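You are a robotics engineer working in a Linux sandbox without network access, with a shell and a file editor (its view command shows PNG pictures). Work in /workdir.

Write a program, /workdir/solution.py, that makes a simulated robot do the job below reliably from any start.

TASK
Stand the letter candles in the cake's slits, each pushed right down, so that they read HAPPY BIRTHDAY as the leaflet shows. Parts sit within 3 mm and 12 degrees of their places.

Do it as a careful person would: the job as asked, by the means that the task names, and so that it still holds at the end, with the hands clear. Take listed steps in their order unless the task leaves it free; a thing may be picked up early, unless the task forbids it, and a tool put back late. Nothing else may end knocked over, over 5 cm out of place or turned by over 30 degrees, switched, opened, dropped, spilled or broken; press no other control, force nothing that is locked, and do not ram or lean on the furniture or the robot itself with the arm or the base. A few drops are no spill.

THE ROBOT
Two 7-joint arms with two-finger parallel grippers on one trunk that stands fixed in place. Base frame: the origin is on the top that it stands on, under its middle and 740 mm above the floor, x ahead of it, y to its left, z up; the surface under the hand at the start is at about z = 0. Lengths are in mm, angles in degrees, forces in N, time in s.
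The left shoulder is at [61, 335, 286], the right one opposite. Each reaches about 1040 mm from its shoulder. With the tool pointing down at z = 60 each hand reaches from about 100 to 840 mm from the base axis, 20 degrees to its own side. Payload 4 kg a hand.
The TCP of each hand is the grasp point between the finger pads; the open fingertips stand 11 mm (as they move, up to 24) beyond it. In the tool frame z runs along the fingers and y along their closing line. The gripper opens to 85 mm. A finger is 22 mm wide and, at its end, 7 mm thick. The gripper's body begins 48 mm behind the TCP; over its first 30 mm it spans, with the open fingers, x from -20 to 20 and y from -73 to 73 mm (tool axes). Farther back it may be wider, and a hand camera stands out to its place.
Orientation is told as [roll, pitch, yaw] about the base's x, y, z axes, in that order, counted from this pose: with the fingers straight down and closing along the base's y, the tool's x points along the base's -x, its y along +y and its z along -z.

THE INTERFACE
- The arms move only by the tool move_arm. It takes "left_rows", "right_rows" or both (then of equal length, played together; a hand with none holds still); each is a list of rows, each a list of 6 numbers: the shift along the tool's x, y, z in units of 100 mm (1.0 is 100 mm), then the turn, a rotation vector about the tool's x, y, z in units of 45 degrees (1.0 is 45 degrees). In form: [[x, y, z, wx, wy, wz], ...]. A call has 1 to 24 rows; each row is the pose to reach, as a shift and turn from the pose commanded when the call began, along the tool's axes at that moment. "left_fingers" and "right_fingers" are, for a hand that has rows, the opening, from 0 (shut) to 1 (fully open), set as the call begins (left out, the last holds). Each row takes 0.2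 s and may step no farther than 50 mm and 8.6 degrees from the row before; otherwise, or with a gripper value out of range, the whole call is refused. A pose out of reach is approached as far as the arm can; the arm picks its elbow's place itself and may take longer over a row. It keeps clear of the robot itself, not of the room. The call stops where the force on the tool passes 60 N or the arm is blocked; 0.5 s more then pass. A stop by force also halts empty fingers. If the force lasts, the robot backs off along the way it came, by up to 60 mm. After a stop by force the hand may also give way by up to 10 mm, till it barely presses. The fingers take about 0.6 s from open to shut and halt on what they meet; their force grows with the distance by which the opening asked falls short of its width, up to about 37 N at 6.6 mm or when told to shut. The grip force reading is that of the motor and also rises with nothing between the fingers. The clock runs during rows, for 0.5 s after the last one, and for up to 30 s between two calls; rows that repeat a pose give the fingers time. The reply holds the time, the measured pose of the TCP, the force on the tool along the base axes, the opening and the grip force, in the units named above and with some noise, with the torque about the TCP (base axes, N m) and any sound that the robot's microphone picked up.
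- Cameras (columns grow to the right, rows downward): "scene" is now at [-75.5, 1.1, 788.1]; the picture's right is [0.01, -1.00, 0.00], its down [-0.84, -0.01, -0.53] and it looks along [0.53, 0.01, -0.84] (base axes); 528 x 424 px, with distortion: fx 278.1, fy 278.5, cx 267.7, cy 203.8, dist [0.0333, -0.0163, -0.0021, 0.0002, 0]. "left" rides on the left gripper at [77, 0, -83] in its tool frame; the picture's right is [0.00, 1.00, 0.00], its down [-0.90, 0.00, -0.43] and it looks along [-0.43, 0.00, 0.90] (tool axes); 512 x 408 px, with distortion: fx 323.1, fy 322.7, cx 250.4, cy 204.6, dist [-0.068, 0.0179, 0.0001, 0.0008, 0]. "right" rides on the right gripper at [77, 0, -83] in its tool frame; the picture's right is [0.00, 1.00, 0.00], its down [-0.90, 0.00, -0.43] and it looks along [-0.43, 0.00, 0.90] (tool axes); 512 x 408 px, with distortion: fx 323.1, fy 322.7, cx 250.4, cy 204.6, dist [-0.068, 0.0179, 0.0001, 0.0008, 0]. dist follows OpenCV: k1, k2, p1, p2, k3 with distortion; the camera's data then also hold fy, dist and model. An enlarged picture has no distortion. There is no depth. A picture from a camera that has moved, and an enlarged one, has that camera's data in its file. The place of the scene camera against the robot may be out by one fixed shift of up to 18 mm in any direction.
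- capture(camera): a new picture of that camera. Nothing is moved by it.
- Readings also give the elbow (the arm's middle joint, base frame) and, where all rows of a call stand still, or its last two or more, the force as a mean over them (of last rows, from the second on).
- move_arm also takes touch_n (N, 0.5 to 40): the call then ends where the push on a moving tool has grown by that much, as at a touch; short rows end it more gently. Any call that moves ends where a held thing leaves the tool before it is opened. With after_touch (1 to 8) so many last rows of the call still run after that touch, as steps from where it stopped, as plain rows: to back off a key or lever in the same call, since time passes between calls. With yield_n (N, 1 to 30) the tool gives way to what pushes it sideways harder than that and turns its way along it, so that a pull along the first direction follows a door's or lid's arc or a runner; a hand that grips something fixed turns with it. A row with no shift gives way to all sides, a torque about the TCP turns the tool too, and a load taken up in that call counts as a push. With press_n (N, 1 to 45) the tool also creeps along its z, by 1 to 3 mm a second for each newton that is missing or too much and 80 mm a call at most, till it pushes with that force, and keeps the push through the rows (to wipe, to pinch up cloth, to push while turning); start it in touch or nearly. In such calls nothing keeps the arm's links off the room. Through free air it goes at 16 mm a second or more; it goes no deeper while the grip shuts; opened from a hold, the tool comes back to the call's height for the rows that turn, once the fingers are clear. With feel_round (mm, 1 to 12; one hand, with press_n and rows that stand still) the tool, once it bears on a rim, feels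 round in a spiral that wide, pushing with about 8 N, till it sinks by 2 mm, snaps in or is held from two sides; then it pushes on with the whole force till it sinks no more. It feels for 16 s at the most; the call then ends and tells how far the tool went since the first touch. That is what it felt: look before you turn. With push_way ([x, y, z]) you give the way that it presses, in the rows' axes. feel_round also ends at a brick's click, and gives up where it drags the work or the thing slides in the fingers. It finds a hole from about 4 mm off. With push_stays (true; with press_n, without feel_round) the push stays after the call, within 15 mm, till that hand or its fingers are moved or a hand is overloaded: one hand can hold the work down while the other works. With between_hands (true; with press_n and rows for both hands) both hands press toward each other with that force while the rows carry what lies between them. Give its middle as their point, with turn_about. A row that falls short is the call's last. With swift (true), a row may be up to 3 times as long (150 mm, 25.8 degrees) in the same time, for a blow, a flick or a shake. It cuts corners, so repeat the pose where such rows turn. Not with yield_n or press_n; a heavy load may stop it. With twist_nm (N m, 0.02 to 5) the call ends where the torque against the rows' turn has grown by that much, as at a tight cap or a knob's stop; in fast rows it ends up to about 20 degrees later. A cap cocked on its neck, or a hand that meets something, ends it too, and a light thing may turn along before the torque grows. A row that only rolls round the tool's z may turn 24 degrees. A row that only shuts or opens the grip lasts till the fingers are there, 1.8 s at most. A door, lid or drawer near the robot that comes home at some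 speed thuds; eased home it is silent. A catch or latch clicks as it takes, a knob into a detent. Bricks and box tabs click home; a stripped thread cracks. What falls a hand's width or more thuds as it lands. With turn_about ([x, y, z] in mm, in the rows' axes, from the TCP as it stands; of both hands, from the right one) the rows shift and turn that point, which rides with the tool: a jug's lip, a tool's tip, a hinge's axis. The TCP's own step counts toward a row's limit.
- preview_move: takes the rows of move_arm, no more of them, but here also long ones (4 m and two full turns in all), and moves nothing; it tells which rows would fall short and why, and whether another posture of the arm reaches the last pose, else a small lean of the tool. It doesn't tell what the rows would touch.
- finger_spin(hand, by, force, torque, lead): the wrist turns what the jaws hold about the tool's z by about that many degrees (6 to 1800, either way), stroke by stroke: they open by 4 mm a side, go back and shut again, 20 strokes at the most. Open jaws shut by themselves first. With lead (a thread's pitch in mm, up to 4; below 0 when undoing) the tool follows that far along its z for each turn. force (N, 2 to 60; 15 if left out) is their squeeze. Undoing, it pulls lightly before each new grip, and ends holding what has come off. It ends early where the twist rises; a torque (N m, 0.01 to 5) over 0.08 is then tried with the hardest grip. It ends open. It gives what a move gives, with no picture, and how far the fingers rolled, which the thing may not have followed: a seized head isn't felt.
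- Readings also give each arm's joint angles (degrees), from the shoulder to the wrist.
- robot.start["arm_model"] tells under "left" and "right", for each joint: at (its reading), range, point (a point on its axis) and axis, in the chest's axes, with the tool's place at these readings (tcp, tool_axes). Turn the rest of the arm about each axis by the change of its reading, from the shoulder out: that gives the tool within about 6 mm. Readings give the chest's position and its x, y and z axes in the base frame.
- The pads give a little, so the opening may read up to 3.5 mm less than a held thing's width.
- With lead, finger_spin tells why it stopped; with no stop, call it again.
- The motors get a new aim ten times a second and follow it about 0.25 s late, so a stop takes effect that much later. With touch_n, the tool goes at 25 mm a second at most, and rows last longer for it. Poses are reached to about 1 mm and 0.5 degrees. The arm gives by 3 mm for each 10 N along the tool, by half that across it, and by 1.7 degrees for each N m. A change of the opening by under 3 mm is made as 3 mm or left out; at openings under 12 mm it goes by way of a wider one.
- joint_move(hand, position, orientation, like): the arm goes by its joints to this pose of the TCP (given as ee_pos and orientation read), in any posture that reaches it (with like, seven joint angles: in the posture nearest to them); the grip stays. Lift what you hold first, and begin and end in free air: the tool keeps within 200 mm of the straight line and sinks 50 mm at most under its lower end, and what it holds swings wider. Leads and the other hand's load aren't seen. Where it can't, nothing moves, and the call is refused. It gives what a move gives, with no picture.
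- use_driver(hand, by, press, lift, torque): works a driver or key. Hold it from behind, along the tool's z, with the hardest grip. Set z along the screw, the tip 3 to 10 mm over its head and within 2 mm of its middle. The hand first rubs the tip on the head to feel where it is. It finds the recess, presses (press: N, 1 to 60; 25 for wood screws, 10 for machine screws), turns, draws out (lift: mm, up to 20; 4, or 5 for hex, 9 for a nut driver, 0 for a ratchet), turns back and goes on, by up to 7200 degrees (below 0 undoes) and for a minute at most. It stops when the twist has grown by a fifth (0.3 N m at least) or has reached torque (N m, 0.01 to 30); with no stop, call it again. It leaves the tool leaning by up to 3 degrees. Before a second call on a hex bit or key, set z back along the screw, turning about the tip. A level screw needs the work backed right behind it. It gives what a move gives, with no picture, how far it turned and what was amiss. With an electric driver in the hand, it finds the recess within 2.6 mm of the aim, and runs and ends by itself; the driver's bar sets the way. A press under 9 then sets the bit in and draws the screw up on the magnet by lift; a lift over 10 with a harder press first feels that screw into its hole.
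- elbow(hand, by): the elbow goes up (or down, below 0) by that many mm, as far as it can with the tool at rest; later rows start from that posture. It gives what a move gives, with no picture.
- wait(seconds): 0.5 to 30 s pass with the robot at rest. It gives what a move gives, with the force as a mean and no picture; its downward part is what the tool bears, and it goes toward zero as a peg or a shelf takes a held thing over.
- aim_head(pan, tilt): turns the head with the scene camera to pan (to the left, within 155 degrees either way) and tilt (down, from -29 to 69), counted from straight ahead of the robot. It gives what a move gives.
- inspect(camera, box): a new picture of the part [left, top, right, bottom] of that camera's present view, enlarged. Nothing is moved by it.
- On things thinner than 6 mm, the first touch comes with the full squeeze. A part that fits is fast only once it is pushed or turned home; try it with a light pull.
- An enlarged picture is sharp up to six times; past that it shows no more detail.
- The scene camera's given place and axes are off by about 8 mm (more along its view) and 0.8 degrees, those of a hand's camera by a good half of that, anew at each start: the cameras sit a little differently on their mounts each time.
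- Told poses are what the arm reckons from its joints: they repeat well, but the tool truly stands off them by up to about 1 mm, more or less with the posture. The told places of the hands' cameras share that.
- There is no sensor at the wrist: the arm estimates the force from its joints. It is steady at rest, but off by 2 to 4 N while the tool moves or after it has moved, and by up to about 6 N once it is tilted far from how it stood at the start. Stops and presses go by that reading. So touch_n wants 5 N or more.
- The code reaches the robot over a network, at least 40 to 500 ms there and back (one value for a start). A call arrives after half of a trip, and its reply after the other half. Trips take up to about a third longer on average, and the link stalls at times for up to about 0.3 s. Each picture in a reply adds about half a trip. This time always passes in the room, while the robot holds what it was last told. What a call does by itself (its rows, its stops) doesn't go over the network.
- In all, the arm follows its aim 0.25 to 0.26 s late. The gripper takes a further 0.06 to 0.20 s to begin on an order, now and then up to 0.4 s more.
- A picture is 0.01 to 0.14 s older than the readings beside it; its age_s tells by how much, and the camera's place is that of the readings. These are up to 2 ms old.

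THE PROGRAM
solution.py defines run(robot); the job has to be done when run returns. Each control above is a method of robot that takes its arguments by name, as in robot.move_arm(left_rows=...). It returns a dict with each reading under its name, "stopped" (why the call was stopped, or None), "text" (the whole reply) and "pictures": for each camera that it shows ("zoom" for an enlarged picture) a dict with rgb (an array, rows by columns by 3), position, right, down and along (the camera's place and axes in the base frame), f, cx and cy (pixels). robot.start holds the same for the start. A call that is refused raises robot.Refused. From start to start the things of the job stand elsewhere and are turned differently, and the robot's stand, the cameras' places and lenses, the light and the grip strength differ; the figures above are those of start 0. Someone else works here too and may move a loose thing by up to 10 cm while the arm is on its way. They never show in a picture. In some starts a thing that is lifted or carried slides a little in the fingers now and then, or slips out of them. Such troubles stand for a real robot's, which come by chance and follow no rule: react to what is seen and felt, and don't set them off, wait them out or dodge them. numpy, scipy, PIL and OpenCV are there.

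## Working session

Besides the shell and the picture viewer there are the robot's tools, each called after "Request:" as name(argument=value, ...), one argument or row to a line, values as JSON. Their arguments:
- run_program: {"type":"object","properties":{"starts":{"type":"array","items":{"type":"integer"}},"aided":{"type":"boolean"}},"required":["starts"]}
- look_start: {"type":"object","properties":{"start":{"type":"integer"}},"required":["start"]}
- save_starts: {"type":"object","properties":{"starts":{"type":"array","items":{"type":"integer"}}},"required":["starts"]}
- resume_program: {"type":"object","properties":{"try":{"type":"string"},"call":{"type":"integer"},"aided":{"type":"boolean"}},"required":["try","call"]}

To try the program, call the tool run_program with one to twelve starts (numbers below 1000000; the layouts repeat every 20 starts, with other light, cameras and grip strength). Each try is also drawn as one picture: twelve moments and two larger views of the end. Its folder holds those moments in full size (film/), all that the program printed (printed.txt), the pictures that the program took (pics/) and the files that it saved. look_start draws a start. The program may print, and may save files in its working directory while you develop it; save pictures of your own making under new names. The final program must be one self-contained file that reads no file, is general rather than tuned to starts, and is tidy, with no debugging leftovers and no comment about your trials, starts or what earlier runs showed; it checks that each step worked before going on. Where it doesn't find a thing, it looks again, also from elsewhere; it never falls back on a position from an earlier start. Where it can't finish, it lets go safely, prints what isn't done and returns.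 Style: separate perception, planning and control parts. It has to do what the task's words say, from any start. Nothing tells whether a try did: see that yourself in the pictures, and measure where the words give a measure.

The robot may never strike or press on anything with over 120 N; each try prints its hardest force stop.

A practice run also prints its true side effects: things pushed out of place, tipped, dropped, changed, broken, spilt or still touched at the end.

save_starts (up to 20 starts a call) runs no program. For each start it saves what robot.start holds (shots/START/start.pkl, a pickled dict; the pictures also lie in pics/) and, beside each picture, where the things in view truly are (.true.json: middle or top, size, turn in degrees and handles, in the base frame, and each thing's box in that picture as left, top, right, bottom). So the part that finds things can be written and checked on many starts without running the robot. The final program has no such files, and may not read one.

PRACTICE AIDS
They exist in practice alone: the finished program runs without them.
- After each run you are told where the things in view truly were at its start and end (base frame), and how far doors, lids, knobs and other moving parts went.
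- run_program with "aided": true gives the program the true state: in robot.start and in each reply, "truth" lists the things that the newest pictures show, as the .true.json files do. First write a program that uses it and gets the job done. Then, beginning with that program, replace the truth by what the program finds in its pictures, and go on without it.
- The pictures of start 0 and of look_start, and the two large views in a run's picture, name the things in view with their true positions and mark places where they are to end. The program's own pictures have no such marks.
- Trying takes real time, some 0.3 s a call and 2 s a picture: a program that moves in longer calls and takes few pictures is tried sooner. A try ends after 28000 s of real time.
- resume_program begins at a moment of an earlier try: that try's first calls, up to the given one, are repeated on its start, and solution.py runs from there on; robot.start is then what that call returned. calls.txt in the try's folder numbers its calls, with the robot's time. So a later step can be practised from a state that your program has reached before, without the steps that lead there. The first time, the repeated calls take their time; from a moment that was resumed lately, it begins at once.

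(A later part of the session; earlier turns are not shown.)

```bash
cd /workdir && cat src/c_plan.py src/d_ctl.py
```

```text
# ================================================================ planning: postures and routes

UPPER_ARM, FOREARM, WRIST_TO_TCP = 420.8, 314.4, 309.5
FINGERTIPS = 24.0  # how far they stand beyond the TCP when nearly shut
TRAVEL_Z = 180.0  # a carried candle clears the standing ones
OUT_OF_REACH = 100.0  # the strain of a posture that the arm can't take


def shoulder(hand):
    return np.array([60.0, 330.0 * SIDE[hand], 286.0])


def joint_signs(hand):
    s = SIDE[hand]
    return np.array([-s, 1, s, 1, s, 1, s])


def wrist(tool):
    return tool[:3, 3] - WRIST_TO_TCP * tool[:3, 2]


def zyz_angles(rotation, nearest_zero):
    """Of a rotation's two sets of z-y-z angles, the one whose given angle is nearest to zero."""
    a = np.degrees(np.arctan2(rotation[1, 2], rotation[0, 2]))
    b = np.degrees(np.arccos(np.clip(rotation[2, 2], -1, 1)))
    c = np.degrees(np.arctan2(rotation[2, 1], -rotation[2, 0]))
    return min([a, b, c], [wrap(a + 180), -b, wrap(c + 180)], key=lambda angles: abs(angles[nearest_zero]))


def joint_angles(hand, tool, swivel=0):
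    """The posture for a tool pose, with the elbow turned outward from upright by `swivel`."""
    line = wrist(tool) - shoulder(hand)
    reach = np.clip(np.linalg.norm(line), 150, UPPER_ARM + FOREARM - 0.01)
    bend = np.degrees(np.arccos((reach ** 2 - UPPER_ARM ** 2 - FOREARM ** 2) / (2 * UPPER_ARM * FOREARM)))
    lift = np.degrees(np.arccos((reach ** 2 + UPPER_ARM ** 2 - FOREARM ** 2) / (2 * UPPER_ARM * reach)))
    upper = (turn("z", np.degrees(np.arctan2(line[1], line[0])))
             @ turn("y", np.degrees(np.arctan2(np.hypot(*line[:2]), line[2])))
             @ turn("z", -swivel * SIDE[hand]) @ turn("y", -lift))
    rest = (upper @ turn("y", bend)).T @ tool[:3, :3] @ turn("z", 180)
    return np.array([*zyz_angles(upper, 2), bend, *zyz_angles(rest, 0)]) * joint_signs(hand)


def tool_pose(hand, joints):
    pose = frame(shoulder(hand))
    lengths = (0, 0, UPPER_ARM, 0, FOREARM, 0, WRIST_TO_TCP)
    for axis, angle, length in zip("zyzyzyz", joints * joint_signs(hand), lengths):
        pose = pose @ frame(rotation=turn(axis, angle)) @ frame((0, 0, length))
    return pose @ frame(rotation=turn("z", 180))


def aloft(tool):
    """The tool lifted straight up to the travelling height."""
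    return raised(tool, max(0.0, TRAVEL_Z - tool[2, 3]))


def standoff(tool):
    """The tool backed off along its fingers to the travelling height, from where its camera sees past them."""
    return tool @ frame((0, 0, max(0.0, TRAVEL_Z - tool[2, 3]) / min(tool[2, 2], -0.5)))


def strain(hand, poses, swivel):
    """A cost for coming close to the joints' limits or to the other shoulder in any of these poses."""
    total, joints = 0.0, [joint_angles(hand, pose, swivel) for pose in poses]
    for pose, q in zip(poses, joints):
        clearance = min(np.linalg.norm(p - shoulder(OTHER[hand])) for p in (wrist(pose), apply(pose, (0, 0, -200))))
        spare = np.array([(145 - q[3]) / 12, (q[3] - 15) / 30, (117 - abs(q[5])) / 20, (175 - abs(q[6])) / 30,
                          (clearance - 130) / 100])
        total += 7 * np.sum(np.clip(1 - spare, 0, None) ** 2) + OUT_OF_REACH * np.sum(spare < 0.2)
    return total + OUT_OF_REACH * (np.ptp([q[4] + q[6] for q in joints]) > 150) + (swivel / 20) ** 2


def best_swivel(hand, tool):
    """The least strain of working at a pose, and the elbow's swivel for it."""
    poses = [tool, aloft(tool), standoff(tool)]
    plain = strain(hand, poses, 0)
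    if plain < 1:
        return plain, 0
    return min((plain, 0), *((strain(hand, poses, swivel), swivel) for swivel in (20, -20, 40)))


def route(hand, start, goal, depth=0):
    """Postures to pass so that a swing of the joints neither dips nor bulges toward the leaflets."""
    ends = [tool_pose(hand, q)[:3, 3] for q in (start, goal)]
    points = np.array([tool_pose(hand, q)[:3, 3] for q in np.linspace(start, goal, 11)])
    low, far = min(TRAVEL_Z, *(end[2] for end in ends)), max(FRONT_X, *(end[0] for end in ends))
    direct = np.linalg.norm(points - np.linspace(*ends, 11), axis=1).max() < 170
    if depth == 2 or (direct and points[:, 2].min() > low - 12 and points[:, 0].max() < far + 12):
        return [goal]
    middle = (start + goal) / 2
    via = tool_pose(hand, middle)
    via[0, 3], via[2, 3] = min(via[0, 3], far - 20), max(via[2, 3], low + 10)
    while joint_angles(hand, via)[3] > 138:
        via = raised(via, 10)
    q = joint_angles(hand, via)
    q[6] = np.clip(middle[6] + wrap(q[6] - middle[6]), -170, 170)
    return route(hand, start, q, depth + 1) + route(hand, q, goal, depth + 1)


def looking_down(hand, x, y, z, yaw):
    return frame((x, y, z), turn("z", yaw * SIDE[hand]) @ TOOL_DOWN)


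def park_pose(hand):
    """Out at the side, where the arm hides nothing from the scene camera."""
    return looking_down(hand, 225, 625 * SIDE[hand], 230, 180)


def lookout_poses(hand):
    return [looking_down(hand, 330, y * SIDE[hand], 330, yaw) for y, yaw in ((300, 180), (0, 180), (300, 60))]


def calibration_poses(hand, cake):
    """Views of the cake from several sides and heights."""
    views = ((230, 40, 50), (190, 130, -50), (170, 130, 50), (200, 220, 0))
    return [looking_down(hand, *cake[:2, 3], z, yaw) @ frame((-20, aside, 0)) for z, yaw, aside in views]


def plan_views_round(place):
    """The hand and its poses from which a camera most easily sees a place from three sides."""
    options = []
    for hand, first, lean in itertools.product(SIDE, (-40, 0, 40), (10, 0)):
        poses = [standoff(looking_down(hand, *place, first + more) @ frame(rotation=turn("y", -lean)))
                 for more in (0, 100, 200)]
        cost = sum(best_swivel(hand, pose)[0] for pose in poses) - lean / 3 - SIDE[hand] * place[1] / 40
        options.append((cost, hand, poses))
    return min(options, key=lambda option: option[0])[1:]


def plan_face_view(seat, hands):
    """The hand and its pose from which a camera most easily sees the face of a letter in that seat."""
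    options = []
    for hand, way, lean in itertools.product(hands, (90, -90), (20, 10, 0)):
        goal = seat @ frame((0, 0, 16), turn("z", way) @ TOOL_DOWN @ turn("y", -lean))
        options.append((best_swivel(hand, standoff(goal))[0] - lean / 5 + wrist(goal)[0] / 100, hand, standoff(goal)))
    return min(options, key=lambda option: option[0])[1:]


# ================================================================ planning: grips and order

@dataclass(eq=False)
class Move:
    """One candle's way to its slit, or to none yet; `grip` is the tool's pose in the candle's frame."""
    candle: Candle
    slit: int | None
    hand: str
    grip: np.ndarray


def face_grip(side, lean):
    """A pinch of the letter's two faces, with the camera to one side and the fingers leaning along the face."""
    rotation = np.diag([side, -side, -1.0]) @ turn("y", -lean)
    pad_middle = (0, 0, 8 + 8 * abs(np.sin(np.radians(lean))) - 11 * rotation[2, 2])
    return frame(pad_middle - (FINGERTIPS - 11) * rotation[:, 2], rotation)


def is_seated(candle, slit):
    return bool(candle) and candle.letter == WORDS[slit] and candle.pose[2, 3] < CAKE_TOP + SEAT_HEIGHT + 2.5


def plan_move(cake, slits, stock, active, failures, hands=tuple(SIDE)):
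    """The easiest move of the earliest step that can be worked on, or None."""
    for step in STEPS:
        pairs = [(candle, slit) for slit in step for candle in stock
                 if candle.letter == WORDS[slit] and slits[slit] in (None, candle)]
        options = []
        for (candle, slit), hand, side, lean in itertools.product(pairs, hands, (1, -1), range(-35, 16, 5)):
            grip = face_grip(side, lean)
            strained = sum(best_swivel(hand, pose @ grip)[0] for pose in (candle.pose, seat_pose(cake, slit)))
            cost = strained + (lean / 15) ** 2 + np.linalg.norm(wrist(candle.pose @ grip) - shoulder(hand)) / 150
            cost += 3 * (hand != active) + 0.5 * (side < 0) + 8 * failures[candle.letter, hand, side]
            if strained < OUT_OF_REACH:
                options.append((cost, Move(candle, slit, hand, grip)))
        if options:
            return min(options, key=lambda option: option[0])[1]
    return None


# ================================================================ planning: a fallen candle

SPIKE_HOLDS, LETTER_HOLDS = (-14, -19), (14, 22, 30, 4)  # where along a fallen candle it may be pinched
FINGER_SPREAD = ((0, 7), (6, 12), (20, 13), (34, 13), (38, 32), (65, 52))  # a finger's bulk, from its tip up


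def tops(cake, blocks, standing):
    """The tops of all that stands on the table, as poses with their sizes."""
    return [(raised(cake, 1), CAKE_SIZE), (raised(cake, 3 - CAKE_TOP), BOARD_SIZE),
            *((block, BLOCK_SIZE) for block in blocks), *((raised(pose, 32), (25, 11)) for pose in standing)]


def headroom(tool, opening, obstacles):
    """How far the open fingers stay above the tops that are under them."""
    points = apply(tool, [(x, side * (opening / 2 + share * bulk), FINGERTIPS - up) for up, bulk in FINGER_SPREAD
                          for x in (-11, 0, 11) for side in (1, -1) for share in (0, 0.5, 1)])
    return min(np.min(points[within(top, size, points), 2] - top[2, 3], initial=99) for top, size in obstacles)


def plan_rescue(candle, obstacles):
    """A pinch from above across a fallen candle, by its spike if there is room; also the opening for it."""
    across = np.cross((0, 0, 1), candle.pose[:3, 2])
    yaw, slope = np.degrees([np.arctan2(-across[0], across[1]), np.arcsin(candle.pose[2, 2])])
    options = []
    for (rank, along), hand, way in itertools.product(enumerate(SPIKE_HOLDS + LETTER_HOLDS), SIDE, (0, 180)):
        rotation = turn("z", yaw) @ TOOL_DOWN @ turn("y", -slope / 2 * (along < 0)) @ turn("z", way)
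        goal = frame(apply(candle.pose, (0, 0, along)), rotation) @ frame((0, 0, 2 - FINGERTIPS))
        corners = apply(inverse(goal) @ candle.pose, prism(candle.letter)[0])
        opening = 14 if along < 0 else 8 + np.ptp(corners[:, 1])
        strained = best_swivel(hand, goal)[0]
        if headroom(goal, opening, obstacles) > -3 and strained < OUT_OF_REACH and (along > 0 or way == 0):
            cost = 30 * (along > 0) + rank + strained - SIDE[hand] * goal[1, 3] / 40
            options.append((cost, Move(candle, None, hand, inverse(candle.pose) @ goal), opening))
    return min(options, key=lambda option: option[0], default=(None,) * 3)[1:]


def plan_lay_down(move, blocks):
    """A pose for a fallen candle, as it is tilted now, in the free lane between a block's two rows."""
    candle = move.candle
    lowest = apply(candle.pose, [*prism(candle.letter)[0], (0, 0, -SPIKE)])[:, 2].min()
    heading = np.degrees(np.arctan2(candle.pose[1, 2], candle.pose[0, 2]))
    lying = frame((0, 0, candle.pose[2, 3] - lowest), turn("z", -heading) @ candle.pose[:3, :3])
    poses = [block @ upright(x, 0, 0, way) @ lying for block in blocks for x in (0, -45, 45) for way in (0, 180)]
    return min(poses, key=lambda pose: best_swivel(move.hand, pose @ move.grip)[0], default=candle.pose)


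def offer_poses(hand):
    """Where a hand that holds a spike goes, and how it then turns the letter up and toward the other hand."""
    level = looking_down(hand, 320, 0, 260, -90)
    return level, level @ frame(rotation=turn("y", -45))


# ================================================================ control: arms and cameras

EMPTY = 1.2  # fingers that are shut farther than this hold nothing


class Setback(Exception):
    """A step didn't work, so the scene has to be looked at afresh."""


class Arm:
    """One arm; `aim` is the pose last commanded, and `gripping` tells that a candle should be in its fingers."""

    def __init__(self, body, hand):
        self.body, self.hand = body, hand
        self.aim, self.gripping = self.pose, False

    def reading(self, name):
        return self.body.state[f"{self.hand}_{name}"]

    @property
    def pose(self):
        rotation = Rotation.from_euler("xyz", self.reading("orientation"), degrees=True).as_matrix()
        return frame(self.reading("ee_pos"), rotation @ TOOL_DOWN)

    def arrive(self, reply, goal):
        """Takes in a move's outcome; tells whether the tool got there with what it held."""
        shift, angle = gap(self.pose, goal)
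        arrived = not reply["stopped"] and shift < 3 and angle < 2
        self.aim = goal @ twist(0.3 * untwist(inverse(goal) @ self.pose)) if arrived else self.pose
        if self.gripping and self.reading("finger_gap") < EMPTY:
            self.gripping = False
            raise Setback("the candle is not in the fingers")
        return arrived

    def follow(self, waypoints, opening=None, step=48.0, **options):
        """Goes through the waypoints in straight lines; tells whether it got to the last."""
        poses = []
        for last, waypoint in itertools.pairwise([self.aim, *waypoints]):
            move = untwist(inverse(last) @ waypoint)
            count = int(max(np.linalg.norm(move[:3]) / step, np.linalg.norm(move[3:]) / 8)) + 1
            poses += [last @ twist(move * k / count) for k in range(1, count + 1)]
        if opening is not None:
            options[f"{self.hand}_fingers"] = opening / 85
        for first in range(0, len(poses), 24):
            part = poses[first:first + 24]
            rows = [(untwist(inverse(self.aim) @ pose) / [100, 100, 100, 45, 45, 45]).tolist() for pose in part]
            if not self.arrive(self.body.call("move_arm", **{f"{self.hand}_rows": rows}, **options), part[-1]):
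                return False
        return True

    def glide(self, *waypoints, **options):
        """As `follow`, where nothing should be in the way; it ends at rest."""
        if not self.follow([*waypoints, waypoints[-1], waypoints[-1]], **options):
            raise Setback(f"the {self.hand} arm fell short")

    def swing(self, goal):
        """Goes by the joints to the standoff of a goal; tells whether it got there."""
        last = joint_angles(self.hand, standoff(goal), best_swivel(self.hand, goal)[1])
        for joints in route(self.hand, np.array(self.reading("joint angles")), last):
            pose = tool_pose(self.hand, joints)
            angles = Rotation.from_matrix(pose[:3, :3] @ TOOL_DOWN).as_euler("xyz", degrees=True)
            reply = self.body.call("joint_move", hand=self.hand, position=pose[:3, 3].tolist(),
                                   orientation=angles.tolist(), like=joints.tolist())
            if not self.arrive(reply, pose):
                return False
        return True

    def travel(self, goal):
        """Lifts the tool and swings it to the standoff of a goal, if need be by way of open space or its park."""
        if self.aim[2, 3] < TRAVEL_Z - 3:
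            self.follow([aloft(self.aim)])
        if not self.swing(goal):
            self.follow([frame((320, 200 * SIDE[self.hand], 260), self.aim[:3, :3])])
            if not (self.swing(goal) or (self.swing(park_pose(self.hand)) and self.swing(goal))):
                raise Setback(f"the {self.hand} arm finds no way")

    def rest_at(self, pose, **options):
        self.travel(pose)
        self.glide(pose, **options)

    def park(self):
        if gap(self.aim, park_pose(self.hand))[0] > 10:
            if self.aim[0, 3] > FRONT_X and self.aim[2, 3] > TRAVEL_Z + 60:
                self.follow([frame((FRONT_X, self.aim[1, 3], max(self.aim[2, 3], 310)), self.aim[:3, :3])])
            self.travel(park_pose(self.hand))

    def close(self, least, most):
        """Shuts the fingers on something of that thickness; opens them again if they find anything else."""
        opening = self.reading("finger_gap")
        self.follow([self.aim], 0)
        if not least < self.reading("finger_gap") < most:
            self.open(opening)
            raise Setback("the fingers didn't shut on the candle as they should")
        self.gripping = True

    def open(self, opening):
        self.gripping = False
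        self.follow([self.aim], opening)


class Body:
    """The robot with its latest readings. One arm works at a time while the other is parked."""

    def __init__(self, robot):
        self.robot, self.state = robot, robot.start
        self.arms = {hand: Arm(self, hand) for hand in SIDE}
        self.active = None

    def call(self, name, **arguments):
        try:
            reply = getattr(self.robot, name)(**arguments)
        except self.robot.Refused as refusal:
            if name in ("capture", "inspect"):
                raise Setback(f"a picture was refused ({refusal})") from refusal
            return {"stopped": str(refusal)}
        if "left_ee_pos" in reply:
            self.state = reply
        return reply

    def use(self, hand):
        self.arms[OTHER[hand]].park()
        self.active = hand
        return self.arms[hand]

    def park(self):
        for arm in sorted(self.arms.values(), key=lambda arm: arm.hand != self.active):
            arm.park()
        self.active = None


class Eyes:
    """The three cameras, with what has been learnt of their mounts and colour casts."""

    def __init__(self, body):
        self.body, self.first = body, body.robot.start["pictures"]
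        self.mounts = {camera: np.eye(4) for camera in self.first}
        self.gains = {camera: np.ones(3) for camera in self.first}
        self.first_tools = {hand: arm.pose for hand, arm in body.arms.items()}

    def look(self, camera):
        picture = self.body.call("capture", camera=camera)["pictures"][camera]
        return View(picture, self.mounts[camera], self.gains[camera])

    def zoom(self, camera, centre, radius):
        lens = View(self.first[camera], self.mounts[camera])
        if camera in SIDE:
            lens.pose = self.body.arms[camera].pose @ inverse(self.first_tools[camera]) @ lens.pose
        picture = self.body.call("inspect", camera=camera, box=lens.box(centre, radius))["pictures"]["zoom"]
        return View(picture, self.mounts[camera], self.gains[camera])

    def zoom_from(self, hand, pose, centre, radius):
        self.body.use(hand).rest_at(pose)
        return self.zoom(hand, centre, radius)

    def sweep_table(self, camera):
        """Views that together show, in enough detail for a letter, what a camera sees of the workplace."""
        if camera in SIDE:
            return [self.look(camera)]
        return [self.zoom(camera, np.array([330, y, 0]), 230) for y in (-340, 0, 340)]

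    def learn(self, camera, views, seen, cake, cake_known):
        """Calibrates a camera on its views of the cake; gives the cake's pose."""
        mount, cake, misfit = calibrate(views, seen, cake, 5 if camera in SIDE else 14, cake_known)
        if misfit > 0.25:
            raise Setback(f"the {camera} camera's views of the cake don't agree")
        self.mounts[camera], self.gains[camera] = mount, self.gains[camera] * colour_gain(views, seen)
        return cake

    def lookouts(self):
        """Cameras to search with, each brought to its place in turn."""
        self.body.park()
        yield "scene"
        for hand in SIDE:
            for pose in lookout_poses(hand):
                self.body.use(hand).travel(pose)
                yield hand
```

```bash
cd /workdir && cat src/z_dev.py src/z_lose.py src/z_move.py lib.py ends.py; ls runs/020_start11 | head -20; cat runs/020_start11/printed.txt | head -40
```

```text
# ---- DEV ONLY
import pickle, time
np.set_printoptions(precision=1, suppress=True, linewidth=200)
LOG = open("log.txt", "w")
def log(*a): print(*a, file=LOG, flush=True)
COL = dict(red="H", orange="A", yellow="P", green="Y", blue="B", purple="I", pink="R", teal="T", white="D")
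DEV = dict(n=0, truth=None, job=None)
_call = Body.call
def call(self, name, **a):
    DEV['n'] += 1
    r = _call(self, name, **a)
    if r.get('truth'): DEV['truth'] = r['truth']
    if 'time' not in r and r.get('stopped'): print('REFUSED', name, r['stopped'], a)
    elif name in ('move_arm', 'joint_move'):
        h = a.get("hand") or ("left" if "left_rows" in a else "right")
        extra = [l for l in r['text'].split('\n') if l and not l.startswith(('left', 'right', 'chest', 'head', 'time'))]
        log(f"{DEV['n']} {name} {h} t={r['time']} {r[h+'_ee_pos']} {r[h+'_orientation']} J{np.round(r[h+'_joint angles']).astype(int).tolist()} F{r[h+'_contact_force']} g={r[h+'_finger_gap']} {(r['stopped'] or '')[:110]}", *[e[:100] for e in extra if not e.startswith('stopped')])
    return r
Body.call = call
def _shot(f, tag):
    def g(self, camera, *a):
        v = f(self, camera, *a)
        d = dict(v.__dict__); d['rgb'] = np.uint8(np.clip(v.rgb, 0, 255))
        who = __import__('sys')._getframe(1).f_code.co_name
        pickle.dump(dict(view=d, cam=camera, args=a, truth=DEV['truth'], tools={h: m.pose for h, m in self.body.arms.items()}), open(f"v{DEV['n']:03d}_{who}.pkl", 'wb'))
        return v
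    return g
Eyes.look = _shot(Eyes.look, 'look'); Eyes.zoom = _shot(Eyes.zoom, 'zoom')
def P(p): return f"({p[0,3]:.1f},{p[1,3]:.1f},{p[2,3]:.1f} y{yaw_of(p):.1f})"
def spy(name, fmt):
    f = globals()[name]
    def g(*a, **k):
        r = f(*a, **k); s = fmt(r, *a)
        if s: log(f"   @{DEV['n']} {name}", s)
        return r
    globals()[name] = g
def true_in_hand(pose, letter):
    c = [t for t in DEV['truth'] or [] if 'letter' in t['name'] and COL[t['name'].split()[0]] == letter]
    if not c: return ''
    t = min(c, key=lambda t: np.linalg.norm(t['centre'] - pose[:3, 3]))
    return f"true {apply(inverse(pose), t['centre']) - (0, 0, 6.2)}"
spy('find_cake', lambda r, *a: f"{P(r[0])} {r[1]}")
spy('calibrate', lambda r, *a: f"{untwist(r[0])} {P(r[1])} {r[2]:.2f}")
spy('find_blocks', lambda r, *a: ' '.join(P(b) for b in r))
spy('find_standing', lambda r, *a: ' '.join(f"{c.letter}{c.quality:.2f}{P(c.pose)}" for c in r))
spy('fit_standing', lambda r, v, c, s: f"{r.letter} q={r.quality:.2f} {P(r.pose)} moved {untwist(inverse(c.pose) @ r.pose)[[0, 1, 5]]}")
spy('read_slit', lambda r, v, c, k: r and f"{k} {__import__('sys')._getframe(2).f_code.co_name} {r.letter} q={r.quality:.2f} h={r.pose[2,3] - 63.6:.1f}")
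spy('measure_slide', lambda r, L, a, b: f"{L} {r} {true_in_hand(b[1], L)}")
spy('plan_move', lambda r, *a: r and f"===== {r.slit} {r.candle.letter} {r.hand} side {np.sign(r.grip[0,0]):.0f} lean {np.degrees(np.arcsin(r.grip[2,0])) * -1:.0f}")
_who = lambda: __import__('sys')._getframe(3).f_code.co_name
spy('refine_cake', lambda r, v, c, *a: _who() == 'deliver' and f"{P(r[0])} moved {untwist(inverse(c) @ r[0])[[0, 1, 5]]} {r[1]}")
spy('fit_in_slit', lambda r, v, L, s: _who() == 'deliver' and f"{L} q={r.quality:.2f} h={r.pose[2,3] - 63.6:.1f}")
_lower = Job.lower_into
def lower(self, arm, seat):
    n = DEV['n']; r = _lower(self, arm, seat); e = untwist(inverse(seat) @ arm.pose @ inverse(self.load.grip)); log("   lowered to", e, 'fingers', np.round(np.median(self.finger_offsets[arm.hand]), 2), np.round(self.finger_offsets[arm.hand][-1], 2))
    if DEV['n'] - n > 5: print("dev: insertion took", DEV['n'] - n, "calls", e[:3])
    return r
Job.lower_into = lower
_print = print
def print(*a, **k):
    if 'file' not in k: _print("PRINT", *a, file=LOG, flush=True)
    _print(*a, **k) if 'file' in k else _print(DEV['n'], *a, **k)


OPEN = False
_deliver = Job.deliver
def deliver(self):
    DEV['k'] = DEV.get('k', 0) + 1
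    rng = DEV.setdefault('rng', np.random.default_rng(int(abs(self.cake[0, 3]))))
    which = DEV.setdefault('which', sorted(rng.choice(np.arange(1, 15, 2), 3, replace=False)))
    if DEV['k'] in which:
        move = self.load.move; arm = self.body.arms[move.hand]
        a, b = move.candle.pose[:3, 3], seat_pose(self.cake, move.slit)[:3, 3]
        p = apply(self.cake, (rng.uniform(-90, 90), -25, 0)) if OPEN and DEV['k'] < 7 else np.array([rng.uniform(150, 190), SIDE[move.hand] * rng.uniform(100, 200), 0]) if OPEN else a + (b - a) * rng.uniform(0.1, 0.9)
        arm.glide(frame((*p[:2], arm.aim[2, 3]), arm.aim[:3, :3]))
        print("dev: letting go of", move.candle.letter, p)
        arm.follow([arm.aim], 26); arm.follow([arm.aim], 0)
    _deliver(self)
Job.deliver = deliver
def tl(letter):
    return [(t['centre'], t.get('tilt'), t.get('yaw')) for t in DEV['truth'] or [] if 'letter' in t['name'] and COL[t['name'].split()[0]] == letter]
spy('fallen_spots', lambda r, v, L, c: f"{L} {np.array(r).round().tolist()} true {tl(L)}")
spy('fit_fallen', lambda r, v, L, p: f"{L} q={r.quality:.2f} centre {apply(r.pose, (0, 0, 6.2))} up {r.pose[:3, 2]} true {tl(L)}")
spy('plan_rescue', lambda r, c, o: f"{r[0] and (r[0].hand, apply(r[0].grip, (0, 0, 24)))} {r[1]}")
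spy('plan_lay_down', lambda r, m, b: f"{P(r)} up {r[:3, 2]}")


_pick = Job.pick
def pick(self, move):
    DEV['p'] = DEV.get('p', 0) + 1
    rng = DEV.setdefault('rng2', np.random.default_rng(int(abs(self.cake[1, 3]) * 10)))
    which = DEV.setdefault('which2', rng.choice(np.arange(1, 15), 4, replace=False).tolist())
    if DEV['p'] in which:
        r, a, w = rng.choice([rng.uniform(4, 20), rng.uniform(20, 100)]), rng.uniform(0, 7), rng.normal(0, 4)
        def moved(about): return frame(about + (r * np.cos(a), r * np.sin(a), 0), turn('z', w)) @ frame(-about)
        if which.index(DEV['p']) % 2:
            self.cake = moved(self.cake[:3, 3]) @ self.cake; print("dev: cake belief moved", round(r), round(w))
        else:
            m = moved(move.candle.pose[:3, 3].copy()); side = np.sign(move.candle.pose[1, 3])
            for c in self.stock:
                if np.sign(c.pose[1, 3]) == side: c.pose = m @ c.pose
            print("dev: block belief moved", round(r), round(w))
    _pick(self, move)
Job.pick = pick
import glob,pickle,sys
src=''.join(open(f).read() for f in ['/workdir/src/a_geom.py','/workdir/src/a2_letters.py','/workdir/src/a3_geom.py']+sorted(glob.glob('/workdir/src/b*.py'))+sorted(glob.glob('/workdir/src/c*.py')))
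exec(compile(src,'src','exec'))
from mont import mont
np.set_printoptions(precision=2,suppress=True,linewidth=170)
def shots(d,pat='*'): 
    out=[]
    for f in sorted(glob.glob(f'{d}/shot*_{pat}.pkl')):
        p=pickle.load(open(f,'rb')); p['n']=int(f.split('shot')[-1][:3]); out.append(p)
    return out
def tool(p,h=None):
    h=h or p['cam']; return frame(p['read'][h+'_ee_pos'],Rotation.from_euler('xyz',p['read'][h+'_orientation'],degrees=True).as_matrix()@TOOL_DOWN)
COL = dict(red='H', orange='A', yellow='P', green='Y', blue='B', purple='I', pink='R', teal='T', white='D')
def tcake(p,z=62.5):
    t=[t for t in p['truth'] if t['name']=='birthday cake']
    return upright(*t[0]['centre'][:2],z,t[0]['yaw']) if t else None
def bgr(a): return np.clip(a,0,255).astype(np.uint8)[:,:,::-1].copy()
RUNS=sorted(glob.glob('/workdir/runs/008_*')+glob.glob('/workdir/runs/009_*'),key=lambda d:int(d.split('start')[-1]))
CAL=pickle.load(open('/workdir/my/CAL.pkl','rb'))
def tcandles(p): return [(COL[t['name'].split()[0]],upright(*t['centre'][:2],t['centre'][2]-6.2,t['yaw'])) for t in p['truth'] if 'letter' in t['name'] and t.get('tilt',90)<5]
import os
GAIN=pickle.load(open('/workdir/my/GAIN.pkl','rb')) if os.path.exists('/workdir/my/GAIN.pkl') else {}
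def view(d,p): return View(p,CAL[d][p['cam']],GAIN[d][p['cam']])
def load(f):
    p=pickle.load(open(f,'rb')); v=View.__new__(View); v.__dict__.update(p['view']); v.rgb=np.float32(v.rgb); v.meta=p; v.name=f; return v
def views(d,pat='*'): return [load(f) for f in sorted(glob.glob(f'{d}/v*_{pat}.pkl'))]
import sys,re,glob
for d in sorted(glob.glob('/workdir/runs/'+sys.argv[1]+'_*')):
    print(d[-14:]); 
    for l in open(d+'/log.txt'):
        if re.search('fit_fallen|plan_rescue|PRINT',l): print('  ',l.strip()[:170])
calls.txt
film
film.png
log.txt
pics
printed.txt
solution.py
v006_spot_cake.pkl
v007_spot_cake.pkl
v012_calibrate.pkl
v015_calibrate.pkl
v018_calibrate.pkl
v022_calibrate.pkl
v030_calibrate.pkl
v033_calibrate.pkl
v036_calibrate.pkl
v040_calibrate.pkl
v043_spot_cake.pkl
v044_spot_cake.pkl
v045_spot_cake.pkl
49 dev: cake belief moved 19 -1
60 Looking again: the slit for the H is not where it was.
93 dev: letting go of A [311.1  41.2  44.8]
95 Looking again: the candle is not in the fingers.
128 dev: cake belief moved 12 -2
141 Looking again: the slit for the A is not where it was.
252 dev: block belief moved 15 4
264 dev: letting go of I [ 316.5 -438.1   31.5]
266 Looking again: the candle is not in the fingers.
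339 dev: block belief moved 39 -1
342 Looking again: the R is not where it stood.
424 dev: letting go of D [ 305.5 -196.9   58.9]
426 Looking again: the candle is not in the fingers.
555 Not done: A (slit 12).
```

```bash
cd /workdir && awk '/letting go of D/{f=1} f' runs/020_start11/log.txt | cut -c1-200 | head -120; ls runs/020_start11/*.pkl | tail -50
```

```text
PRINT dev: letting go of D [ 305.5 -196.9   58.9]
425 move_arm right t=743.4 [305.3, -196.8, 179.7] [0.2, -4.8, 85.5] J[7, 6, -18, 128, -4, 44, -117] F[1.9, 0.4, -0.5] g=26.4 
426 move_arm right t=744.6 [305.3, -196.8, 179.7] [0.2, -4.8, 85.5] J[7, 6, -18, 128, -4, 44, -117] F[2.0, 0.3, -0.5] g=0.0 
PRINT Looking again: the candle is not in the fingers.
427 joint_move right t=754.2 [224.7, -625.1, 229.6] [0.0, 0.2, 179.8] J[-60, 9, 2, 112, -1, 59, 62] F[2.1, 1.1, -1.1] g=0.0 
   @429 find_cake (336.8,-116.2,62.4 y-92.0) [ 7  8 12 12 20  9 12  7 24 24 10 19 24]
   @429 find_cake (331.4,-116.0,62.6 y88.0) [4 4 4 3 1 0 2 4 2 1 0 0 0]
   @429 read_slit 0 survey H q=0.78 h=-0.5
   @429 read_slit 1 survey A q=0.90 h=0.5
   @429 read_slit 2 survey P q=0.87 h=0.2
   @429 read_slit 3 survey P q=0.89 h=0.5
   @429 read_slit 4 survey Y q=0.88 h=0.2
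   @429 read_slit 5 survey B q=0.96 h=0.0
   @429 read_slit 6 survey I q=0.88 h=0.5
   @429 read_slit 7 survey R q=0.91 h=0.2
   @429 read_slit 10 survey D q=0.62 h=-4.0
430 joint_move left t=759.9 [349.8, 318.5, 209.1] [-3.0, -9.6, 89.6] J[11, 4, -2, 123, 13, 52, 70] F[0.6, 0.8, 0.7] g=22.1 
431 joint_move left t=762.4 [349.7, 93.8, 205.5] [-2.5, -14.9, 43.9] J[52, 15, 1, 112, 18, 54, 74] F[0.1, 1.3, 0.7] g=22.1 
432 joint_move left t=764.2 [265.5, -159.6, 179.3] [-0.1, -19.8, -1.9] J[76, 33, -3, 89, 26, 56, 89] F[-0.6, 0.5, 0.4] g=22.1 
433 move_arm left t=765.4 [266.7, -158.9, 180.2] [0.0, -19.8, -1.9] J[76, 33, -3, 89, 26, 56, 89] F[-0.1, 0.6, 0.4] g=22.1 
   @435 read_slit 10 examine D q=0.59 h=-2.5
436 joint_move left t=767.5 [350.1, 94.8, 206.6] [-2.6, -15.2, 43.6] J[53, 14, 2, 112, 19, 53, 74] F[-0.5, 0.1, 0.4] g=22.1 
437 joint_move left t=770.0 [349.8, 318.7, 209.5] [-3.2, -9.8, 89.6] J[14, 4, 1, 123, 13, 52, 70] F[0.9, -0.5, 0.3] g=22.1 
438 joint_move left t=774.0 [225.1, 625.4, 230.0] [-0.1, 0.1, -179.7] J[-61, 9, 0, 112, 0, 59, 61] F[0.4, 0.1, 0.6] g=22.1 
   @439 find_blocks (293.9,174.5,27.8 y-88.0) (276.1,-454.0,27.8 y-92.0) (533.6,35.6,27.8 y-132.0)
   @440 find_standing H0.88(255.8,241.9,27.8 y-88.0)
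   @441 find_standing T0.94(241.8,-391.8,27.8 y-92.0) Y0.94(238.5,-435.8,27.8 y-92.0)
443 joint_move left t=779.5 [330.0, 300.2, 330.4] [0.0, 0.2, 179.8] J[0, -5, -6, 107, 0, 78, -5] F[-0.3, 1.0, -0.4] g=22.1 
   @444 find_blocks (297.6,182.6,27.8 y-88.0)
   @445 find_standing H0.85(256.7,243.3,27.8 y-88.0)
446 joint_move left t=783.6 [329.6, -0.5, 330.4] [0.0, 0.2, 179.9] J[49, 16, -3, 83, 1, 81, -51] F[-0.9, 1.0, 0.8] g=22.1 
   @447 find_blocks (297.9,174.6,27.8 y-88.0)
   @448 find_standing H0.88(257.6,244.0,27.8 y-88.0)
449 joint_move left t=793.8 [330.3, 300.2, 330.1] [-0.2, 0.2, 60.0] J[8, -5, 2, 107, 0, 78, 114] F[0.4, 0.7, 0.4] g=22.1 
   @450 find_blocks (324.0,208.0,27.8 y-180.0)
452 joint_move left t=798.7 [225.2, 625.5, 230.2] [0.1, -0.2, -179.9] J[-61, 10, 0, 111, 0, 59, 61] F[0.7, 0.7, 0.1] g=22.1 
453 joint_move right t=802.8 [330.0, -299.9, 330.2] [0.1, 0.2, 179.8] J[0, -5, -6, 107, 0, 78, -6] F[1.7, -0.6, 0.3] g=0.0 
   @454 find_blocks (276.0,-455.8,27.8 y-96.0)
   @455 find_standing Y0.94(237.8,-435.5,27.8 y-96.0) T0.92(241.0,-391.4,27.8 y-96.0)
456 joint_move right t=806.9 [329.7, 0.9, 330.1] [0.2, 0.2, 179.8] J[50, 16, -1, 83, 1, 81, -51] F[2.3, 0.1, 0.5] g=0.0 
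   @457 find_blocks (298.0,173.6,27.8 y-92.0)
   @458 find_standing H0.85(256.3,240.8,27.8 y-92.0)
459 joint_move right t=817.0 [330.5, -299.9, 330.4] [0.1, 0.0, -60.1] J[8, -5, 2, 107, 0, 78, 114] F[1.6, 0.9, 0.0] g=0.0 
   @460 find_blocks (276.0,-455.8,27.8 y-96.0)
   @461 find_standing Y0.92(239.4,-435.9,27.8 y-96.0) T0.91(242.3,-392.0,27.8 y-96.0)
   @461 plan_move ===== 9 H right side -1 lean -5
462 joint_move right t=821.6 [349.7, -52.1, 286.8] [2.2, 1.4, -73.5] J[41, 12, -2, 96, 0, 69, 62] F[1.8, -0.6, 2.1] g=0.0 
463 joint_move right t=824.4 [256.0, 230.5, 180.1] [0.0, 4.9, -87.8] J[69, 41, -2, 70, -1, 64, 22] F[1.8, -0.6, 0.4] g=0.0 
   @464 fit_standing H q=0.91 (256.2,241.8,27.8 y-90.0) moved [ 0.2  0.4 -2. ]
465 move_arm right t=825.9 [256.7, 240.7, 98.5] [-0.1, 5.2, -90.0] J[69, 47, -2, 74, -1, 54, 20] F[1.1, -0.9, -0.3] g=26.1 
   @466 fit_standing H q=0.91 (256.8,241.4,27.8 y-90.5) moved [ 0.4  0.6 -0.5]
467 move_arm right t=828.0 [256.6, 240.2, 60.2] [-0.1, 5.1, -90.5] J[69, 50, -2, 76, -1, 49, 20] F[2.9, -0.2, 2.7] g=26.1 
468 move_arm right t=829.2 [256.7, 240.2, 60.3] [-0.1, 5.1, -90.5] J[69, 50, -2, 76, -1, 49, 20] F[3.0, -0.3, 2.6] g=7.9 
469 move_arm right t=830.4 [256.5, 240.2, 74.7] [-0.1, 5.1, -90.5] J[69, 49, -2, 75, -1, 51, 20] F[1.8, 0.2, 0.0] g=7.9 
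471 move_arm right t=832.0 [256.5, 239.8, 180.5] [-0.1, 5.1, -90.5] J[70, 42, 0, 68, -2, 65, 20] F[0.8, 0.5, -0.4] g=7.9 
472 joint_move right t=835.2 [303.7, -139.0, 179.9] [-0.1, 4.9, -91.8] J[34, 9, 1, 124, -6, 45, 58] F[2.9, 2.5, 0.8] g=7.9 
   @473 refine_cake (336.6,-116.2,62.5 y-92.0) moved [ 0.  -0.1  0. ] [ 7  7 10 10 18  0 10  3 24 23  7  0  0]
474 move_arm right t=836.6 [303.6, -131.2, 131.5] [0.2, 5.1, -91.8] J[35, 15, 0, 128, -7, 34, 59] F[2.2, 1.1, 1.1] g=7.9 
   @475 refine_cake (336.7,-116.0,62.5 y-92.0) moved [-0.2  0.1 -0. ] [ 7  7 10 10 16  0  9  3 24 17  0  5 22]
   @476 measure_slide H [ 0. -0.  0.] true [-1.   1.2 -0.2]
477 move_arm right t=838.0 [304.2, -130.7, 121.0] [0.1, 5.1, -91.8] J[34, 17, -1, 129, -7, 31, 59] F[3.0, -1.2, 1.7] g=7.9 
478 move_arm right t=842.5 [304.4, -130.5, 111.2] [0.2, 5.1, -91.8] J[34, 18, -1, 130, -8, 29, 59] F[0.6, -1.1, 0.9] g=7.9 
479 move_arm right t=845.1 [304.6, -131.0, 98.7] [0.2, 5.1, -92.2] J[34, 20, -1, 131, -8, 26, 60] F[3.0, -1.8, 2.1] g=7.9 
480 move_arm right t=848.6 [304.8, -130.9, 96.4] [0.0, 5.1, -92.2] J[34, 20, -2, 131, -8, 26, 60] F[1.8, -1.5, 2.1] g=7.9 stopped in row 12 (right hand): the force on the tool changed by as much as wa
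   lowered to [-0.2  0.6  0.3 -0.  -0.  -0.2] fingers 0.2 0.0
481 move_arm right t=849.7 [303.9, -131.3, 96.0] [0.0, 5.1, -92.2] J[34, 20, -2, 131, -8, 26, 60] F[0.0, -2.1, 1.9] g=22.1 
482 move_arm right t=850.9 [303.9, -131.4, 133.9] [0.0, 5.1, -92.1] J[34, 15, -1, 128, -7, 34, 58] F[0.7, -0.1, -1.2] g=22.1 
   @483 fit_in_slit H q=0.93 h=0.5
   @483 plan_move ===== 8 T right side -1 lean -25
484 move_arm right t=851.8 [303.9, -131.1, 180.0] [0.1, 5.2, -92.2] J[34, 9, -1, 124, -6, 44, 57] F[0.5, -0.5, -1.4] g=22.1 
485 joint_move right t=854.8 [319.9, -321.6, 189.6] [-9.1, 10.1, -93.7] J[-7, 10, 3, 122, -11, 59, 103] F[2.0, 2.0, 1.5] g=22.1 
486 joint_move right t=859.5 [239.6, -452.7, 180.3] [-0.2, 24.9, -92.1] J[-98, 22, -54, 123, 0, 60, 131] F[1.3, 0.6, 0.1] g=22.1 
   @487 fit_standing T q=0.95 (242.2,-391.0,27.8 y-94.0) moved [-0.9  0.4 -2. ]
488 move_arm right t=861.2 [241.5, -395.8, 99.3] [0.1, 25.1, -93.8] J[-85, 31, -48, 138, 4, 36, 122] F[1.2, 0.4, 2.0] g=26.1 
   @489 fit_standing T q=0.94 (242.6,-390.9,27.8 y-94.5) moved [-0.1  0.4 -0.5]
490 move_arm right t=863.4 [242.4, -396.3, 60.7] [0.1, 25.2, -94.2] J[-79, 38, -41, 140, 8, 26, 119] F[0.2, 1.3, 2.1] g=26.1 
491 move_arm right t=864.5 [242.3, -396.3, 60.8] [0.1, 25.2, -94.3] J[-79, 38, -41, 140, 8, 26, 119] F[0.2, 1.2, 2.1] g=7.9 
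492 move_arm right t=865.7 [242.1, -396.6, 74.5] [0.1, 25.2, -94.3] J[-82, 35, -44, 139, 7, 30, 120] F[0.4, 0.0, -0.1] g=7.9 
494 move_arm right t=867.3 [242.5, -396.1, 179.7] [0.1, 25.2, -94.2] J[-100, 18, -61, 131, -6, 55, 128] F[1.5, 0.8, -0.6] g=7.9 
495 joint_move right t=873.0 [303.9, -144.5, 179.9] [-0.1, 25.4, -92.1] J[10, 7, -3, 134, -40, 40, 107] F[1.8, -0.7, 1.8] g=7.9 
   @496 refine_cake (336.3,-115.4,62.5 y-92.0) moved [-0.8 -0.3 -0. ] [ 7  7 10 10 16 14 12  5 24 11  0  9 24]
497 move_arm right t=874.4 [304.1, -105.0, 131.4] [0.0, 25.2, -92.0] J[16, 16, -6, 137, -54, 27, 115] F[0.6, -1.3, 2.1] g=7.9 
   @498 refine_cake (336.5,-115.6,62.5 y-92.0) moved [ 0.2  0.2 -0. ] [ 7  7 10  0  1 17 13  4  7  3  8 11  0]
   @499 measure_slide T [-0.2  0.  -0. ] true [-0.6  0.7  0.4]
500 move_arm right t=875.7 [304.8, -105.5, 121.5] [0.0, 25.2, -92.0] J[14, 18, -8, 138, -57, 25, 119] F[1.7, -0.4, 2.7] g=7.9 
501 move_arm right t=880.3 [305.1, -104.7, 112.5] [0.1, 25.2, -92.0] J[13, 20, -10, 138, -61, 23, 123] F[0.4, 0.3, 2.6] g=7.9 
502 move_arm right t=882.8 [305.5, -105.1, 99.5] [0.3, 25.2, -91.9] J[11, 22, -13, 139, -67, 19, 130] F[2.9, 0.8, 2.3] g=7.9 
503 move_arm right t=885.8 [305.2, -105.1, 96.6] [0.2, 25.2, -92.0] J[10, 23, -14, 139, -68, 19, 131] F[3.7, -0.1, 3.8] g=7.9 
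   lowered to [ 0.1  0.5  0.   0.2 -0.  -0.1] fingers 0.18 -0.25
504 move_arm right t=887.5 [305.2, -105.1, 96.6] [0.1, 25.2, -92.0] J[10, 23, -13, 139, -68, 19, 131] F[1.1, 0.2, 1.0] g=22.1 
505 move_arm right t=888.8 [304.2, -105.4, 133.3] [0.1, 25.2, -92.0] J[21, 15, 0, 137, -55, 28, 117] F[2.7, -0.9, 0.9] g=22.1 
   @506 fit_in_slit T q=0.90 h=2.7
   @506 plan_move ===== 12 Y right side 1 lean 15
507 move_arm right t=889.8 [304.2, -104.8, 179.5] [0.1, 25.2, -92.0] J[33, 8, 13, 133, -44, 38, 103] F[1.1, -0.1, 0.4] g=22.1 
508 joint_move right t=897.4 [234.4, -470.7, 179.8] [0.0, -15.1, 83.9] J[-52, 8, 2, 128, -12, 56, -34] F[1.5, 1.1, -0.3] g=22.1 
   @509 fit_standing Y q=0.97 (239.4,-433.8,27.8 y-94.0) moved [-1.8  1.5  2. ]
510 move_arm right t=898.9 [238.8, -437.5, 98.8] [0.2, -14.8, 86.0] J[-51, 18, -4, 138, -16, 35, -33] F[0.5, 0.8, 1.2] g=26.1 
   @511 fit_standing Y q=0.94 (239.7,-433.8,27.8 y-93.5) moved [0.  0.3 0.5]
512 move_arm right t=901.1 [239.4, -437.5, 61.1] [0.0, -14.9, 86.5] J[-52, 26, -6, 141, -20, 25, -28] F[2.4, 0.2, 0.7] g=26.1 
513 move_arm right t=902.3 [239.5, -437.3, 60.9] [-0.1, -14.9, 86.5] J[-52, 26, -6, 141, -20, 25, -28] F[2.4, 0.2, 0.8] g=7.9 
514 move_arm right t=903.4 [239.5, -437.1, 75.5] [-0.1, -14.9, 86.5] J[-51, 23, -5, 140, -19, 29, -30] F[-0.1, -0.5, -0.9] g=7.9 
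516 move_arm right t=905.1 [239.6, -437.6, 179.8] [0.0, -14.9, 86.5] J[-49, 5, -2, 131, -13, 55, -38] F[2.5, 0.7, -0.4] g=7.9 
517 joint_move right t=908.0 [300.1, -244.5, 180.2] [-0.2, -15.0, 88.0] J[0, 3, -1, 134, -21, 45, -78] F[0.3, -0.8, 1.5] g=7.9 
   @518 refine_cake (336.8,-115.2,62.5 y-92.0) moved [-0.2  0.5 -0. ] [ 0  6  9  9 18  2  1  0  0  0  2 21 24]
519 move_arm right t=909.5 [300.3, -222.8, 131.7] [-0.1, -15.0, 88.1] J[2, 10, -5, 138, -27, 32, -75] F[0.0, 1.1, 2.5] g=7.9 
   @520 refine_cake (337.2,-115.3,62.5 y-92.0) moved [ 0.   0.4 -0. ] [ 0  0  8 12 19  4  0  8  8  0  0 12 24]
   @521 measure_slide Y [-0.3 -0.   0.3] true [0.7 0.6 0.2]
522 move_arm right t=910.8 [301.6, -222.7, 121.2] [-0.1, -15.0, 88.0] J[2, 13, -5, 139, -29, 29, -73] F[0.2, 1.1, 1.4] g=7.9 
523 move_arm right t=915.4 [301.2, -222.9, 111.7] [-0.1, -15.0, 88.0] J[1, 14, -6, 140, -31, 27, -71] F[0.8, -1.0, 1.4] g=7.9 
524 move_arm right t=917.9 [301.8, -222.3, 99.4] [0.0, -14.9, 88.1] J[0, 17, -7, 141, -33, 24, -69] F[2.2, 3.6, 2.9] g=7.9 
525 move_arm right t=920.9 [301.9, -222.6, 96.8] [0.0, -14.8, 88.1] J[0, 18, -8, 141, -34, 23, -68] F[1.3, 3.1, 6.6] g=7.9 
   lowered to [ 0.1  0.5  0.1  0.  -0.1  0.1] fingers 0.18 0.1
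526 move_arm right t=921.8 [301.9, -223.1, 94.7] [0.0, -14.8, 88.1] J[0, 18, -8, 141, -34, 22, -68] F[1.5, -0.3, 0.1] g=22.1 
527 move_arm right t=923.0 [302.1, -223.5, 133.3] [0.2, -14.9, 87.9] J[3, 10, -4, 138, -27, 33, -76] F[0.7, 0.6, -0.2] g=22.1 
   @528 fit_in_slit Y q=0.93 h=-0.0
529 move_arm right t=923.8 [301.7, -223.1, 179.8] [0.0, -14.8, 88.0] J[4, 3, -2, 133, -21, 44, -83] F[0.9, 0.5, -1.2] g=22.1 
530 joint_move right t=931.7 [225.1, -625.2, 229.8] [-0.1, 0.2, 179.7] J[-60, 9, 1, 112, 0, 59, 61] F[1.4, -0.1, 0.1] g=22.1 
   @532 find_cake (336.6,-116.7,62.5 y-91.9) [ 7  8 12 12 20  9 13  7 21  7 10 19 20]
   @532 find_cake (332.0,-116.7,61.2 y88.1) [3 2 2 3 3 0 2 4 2 1 2 1 0]
   @532 read_slit 0 survey H q=0.79 h=-0.5
runs/020_start11/v444_survey.pkl
runs/020_start11/v445_survey.pkl
runs/020_start11/v447_survey.pkl
runs/020_start11/v448_survey.pkl
runs/020_start11/v450_survey.pkl
runs/020_start11/v451_survey.pkl
runs/020_start11/v454_survey.pkl
runs/020_start11/v455_survey.pkl
runs/020_start11/v457_survey.pkl
runs/020_start11/v458_survey.pkl
runs/020_start11/v460_survey.pkl
runs/020_start11/v461_survey.pkl
runs/020_start11/v464_sight.pkl
runs/020_start11/v466_sight.pkl
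runs/020_start11/v470_view_load.pkl
runs/020_start11/v473_deliver.pkl
runs/020_start11/v475_deliver.pkl
runs/020_start11/v476_view_load.pkl
runs/020_start11/v483_deliver.pkl
runs/020_start11/v487_sight.pkl
runs/020_start11/v489_sight.pkl
runs/020_start11/v493_view_load.pkl
runs/020_start11/v496_deliver.pkl
runs/020_start11/v498_deliver.pkl
runs/020_start11/v499_view_load.pkl
runs/020_start11/v506_deliver.pkl
runs/020_start11/v509_sight.pkl
runs/020_start11/v511_sight.pkl
runs/020_start11/v515_view_load.pkl
runs/020_start11/v518_deliver.pkl
runs/020_start11/v520_deliver.pkl
runs/020_start11/v521_view_load.pkl
runs/020_start11/v528_deliver.pkl
runs/020_start11/v531_spot_cake.pkl
runs/020_start11/v532_spot_cake.pkl
runs/020_start11/v533_survey.pkl
runs/020_start11/v534_survey.pkl
runs/020_start11/v535_survey.pkl
runs/020_start11/v537_survey.pkl
runs/020_start11/v538_survey.pkl
runs/020_start11/v540_survey.pkl
runs/020_start11/v541_survey.pkl
runs/020_start11/v543_survey.pkl
runs/020_start11/v544_survey.pkl
runs/020_start11/v547_survey.pkl
runs/020_start11/v548_survey.pkl
runs/020_start11/v550_survey.pkl
runs/020_start11/v551_survey.pkl
runs/020_start11/v553_survey.pkl
runs/020_start11/v554_survey.pkl
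```

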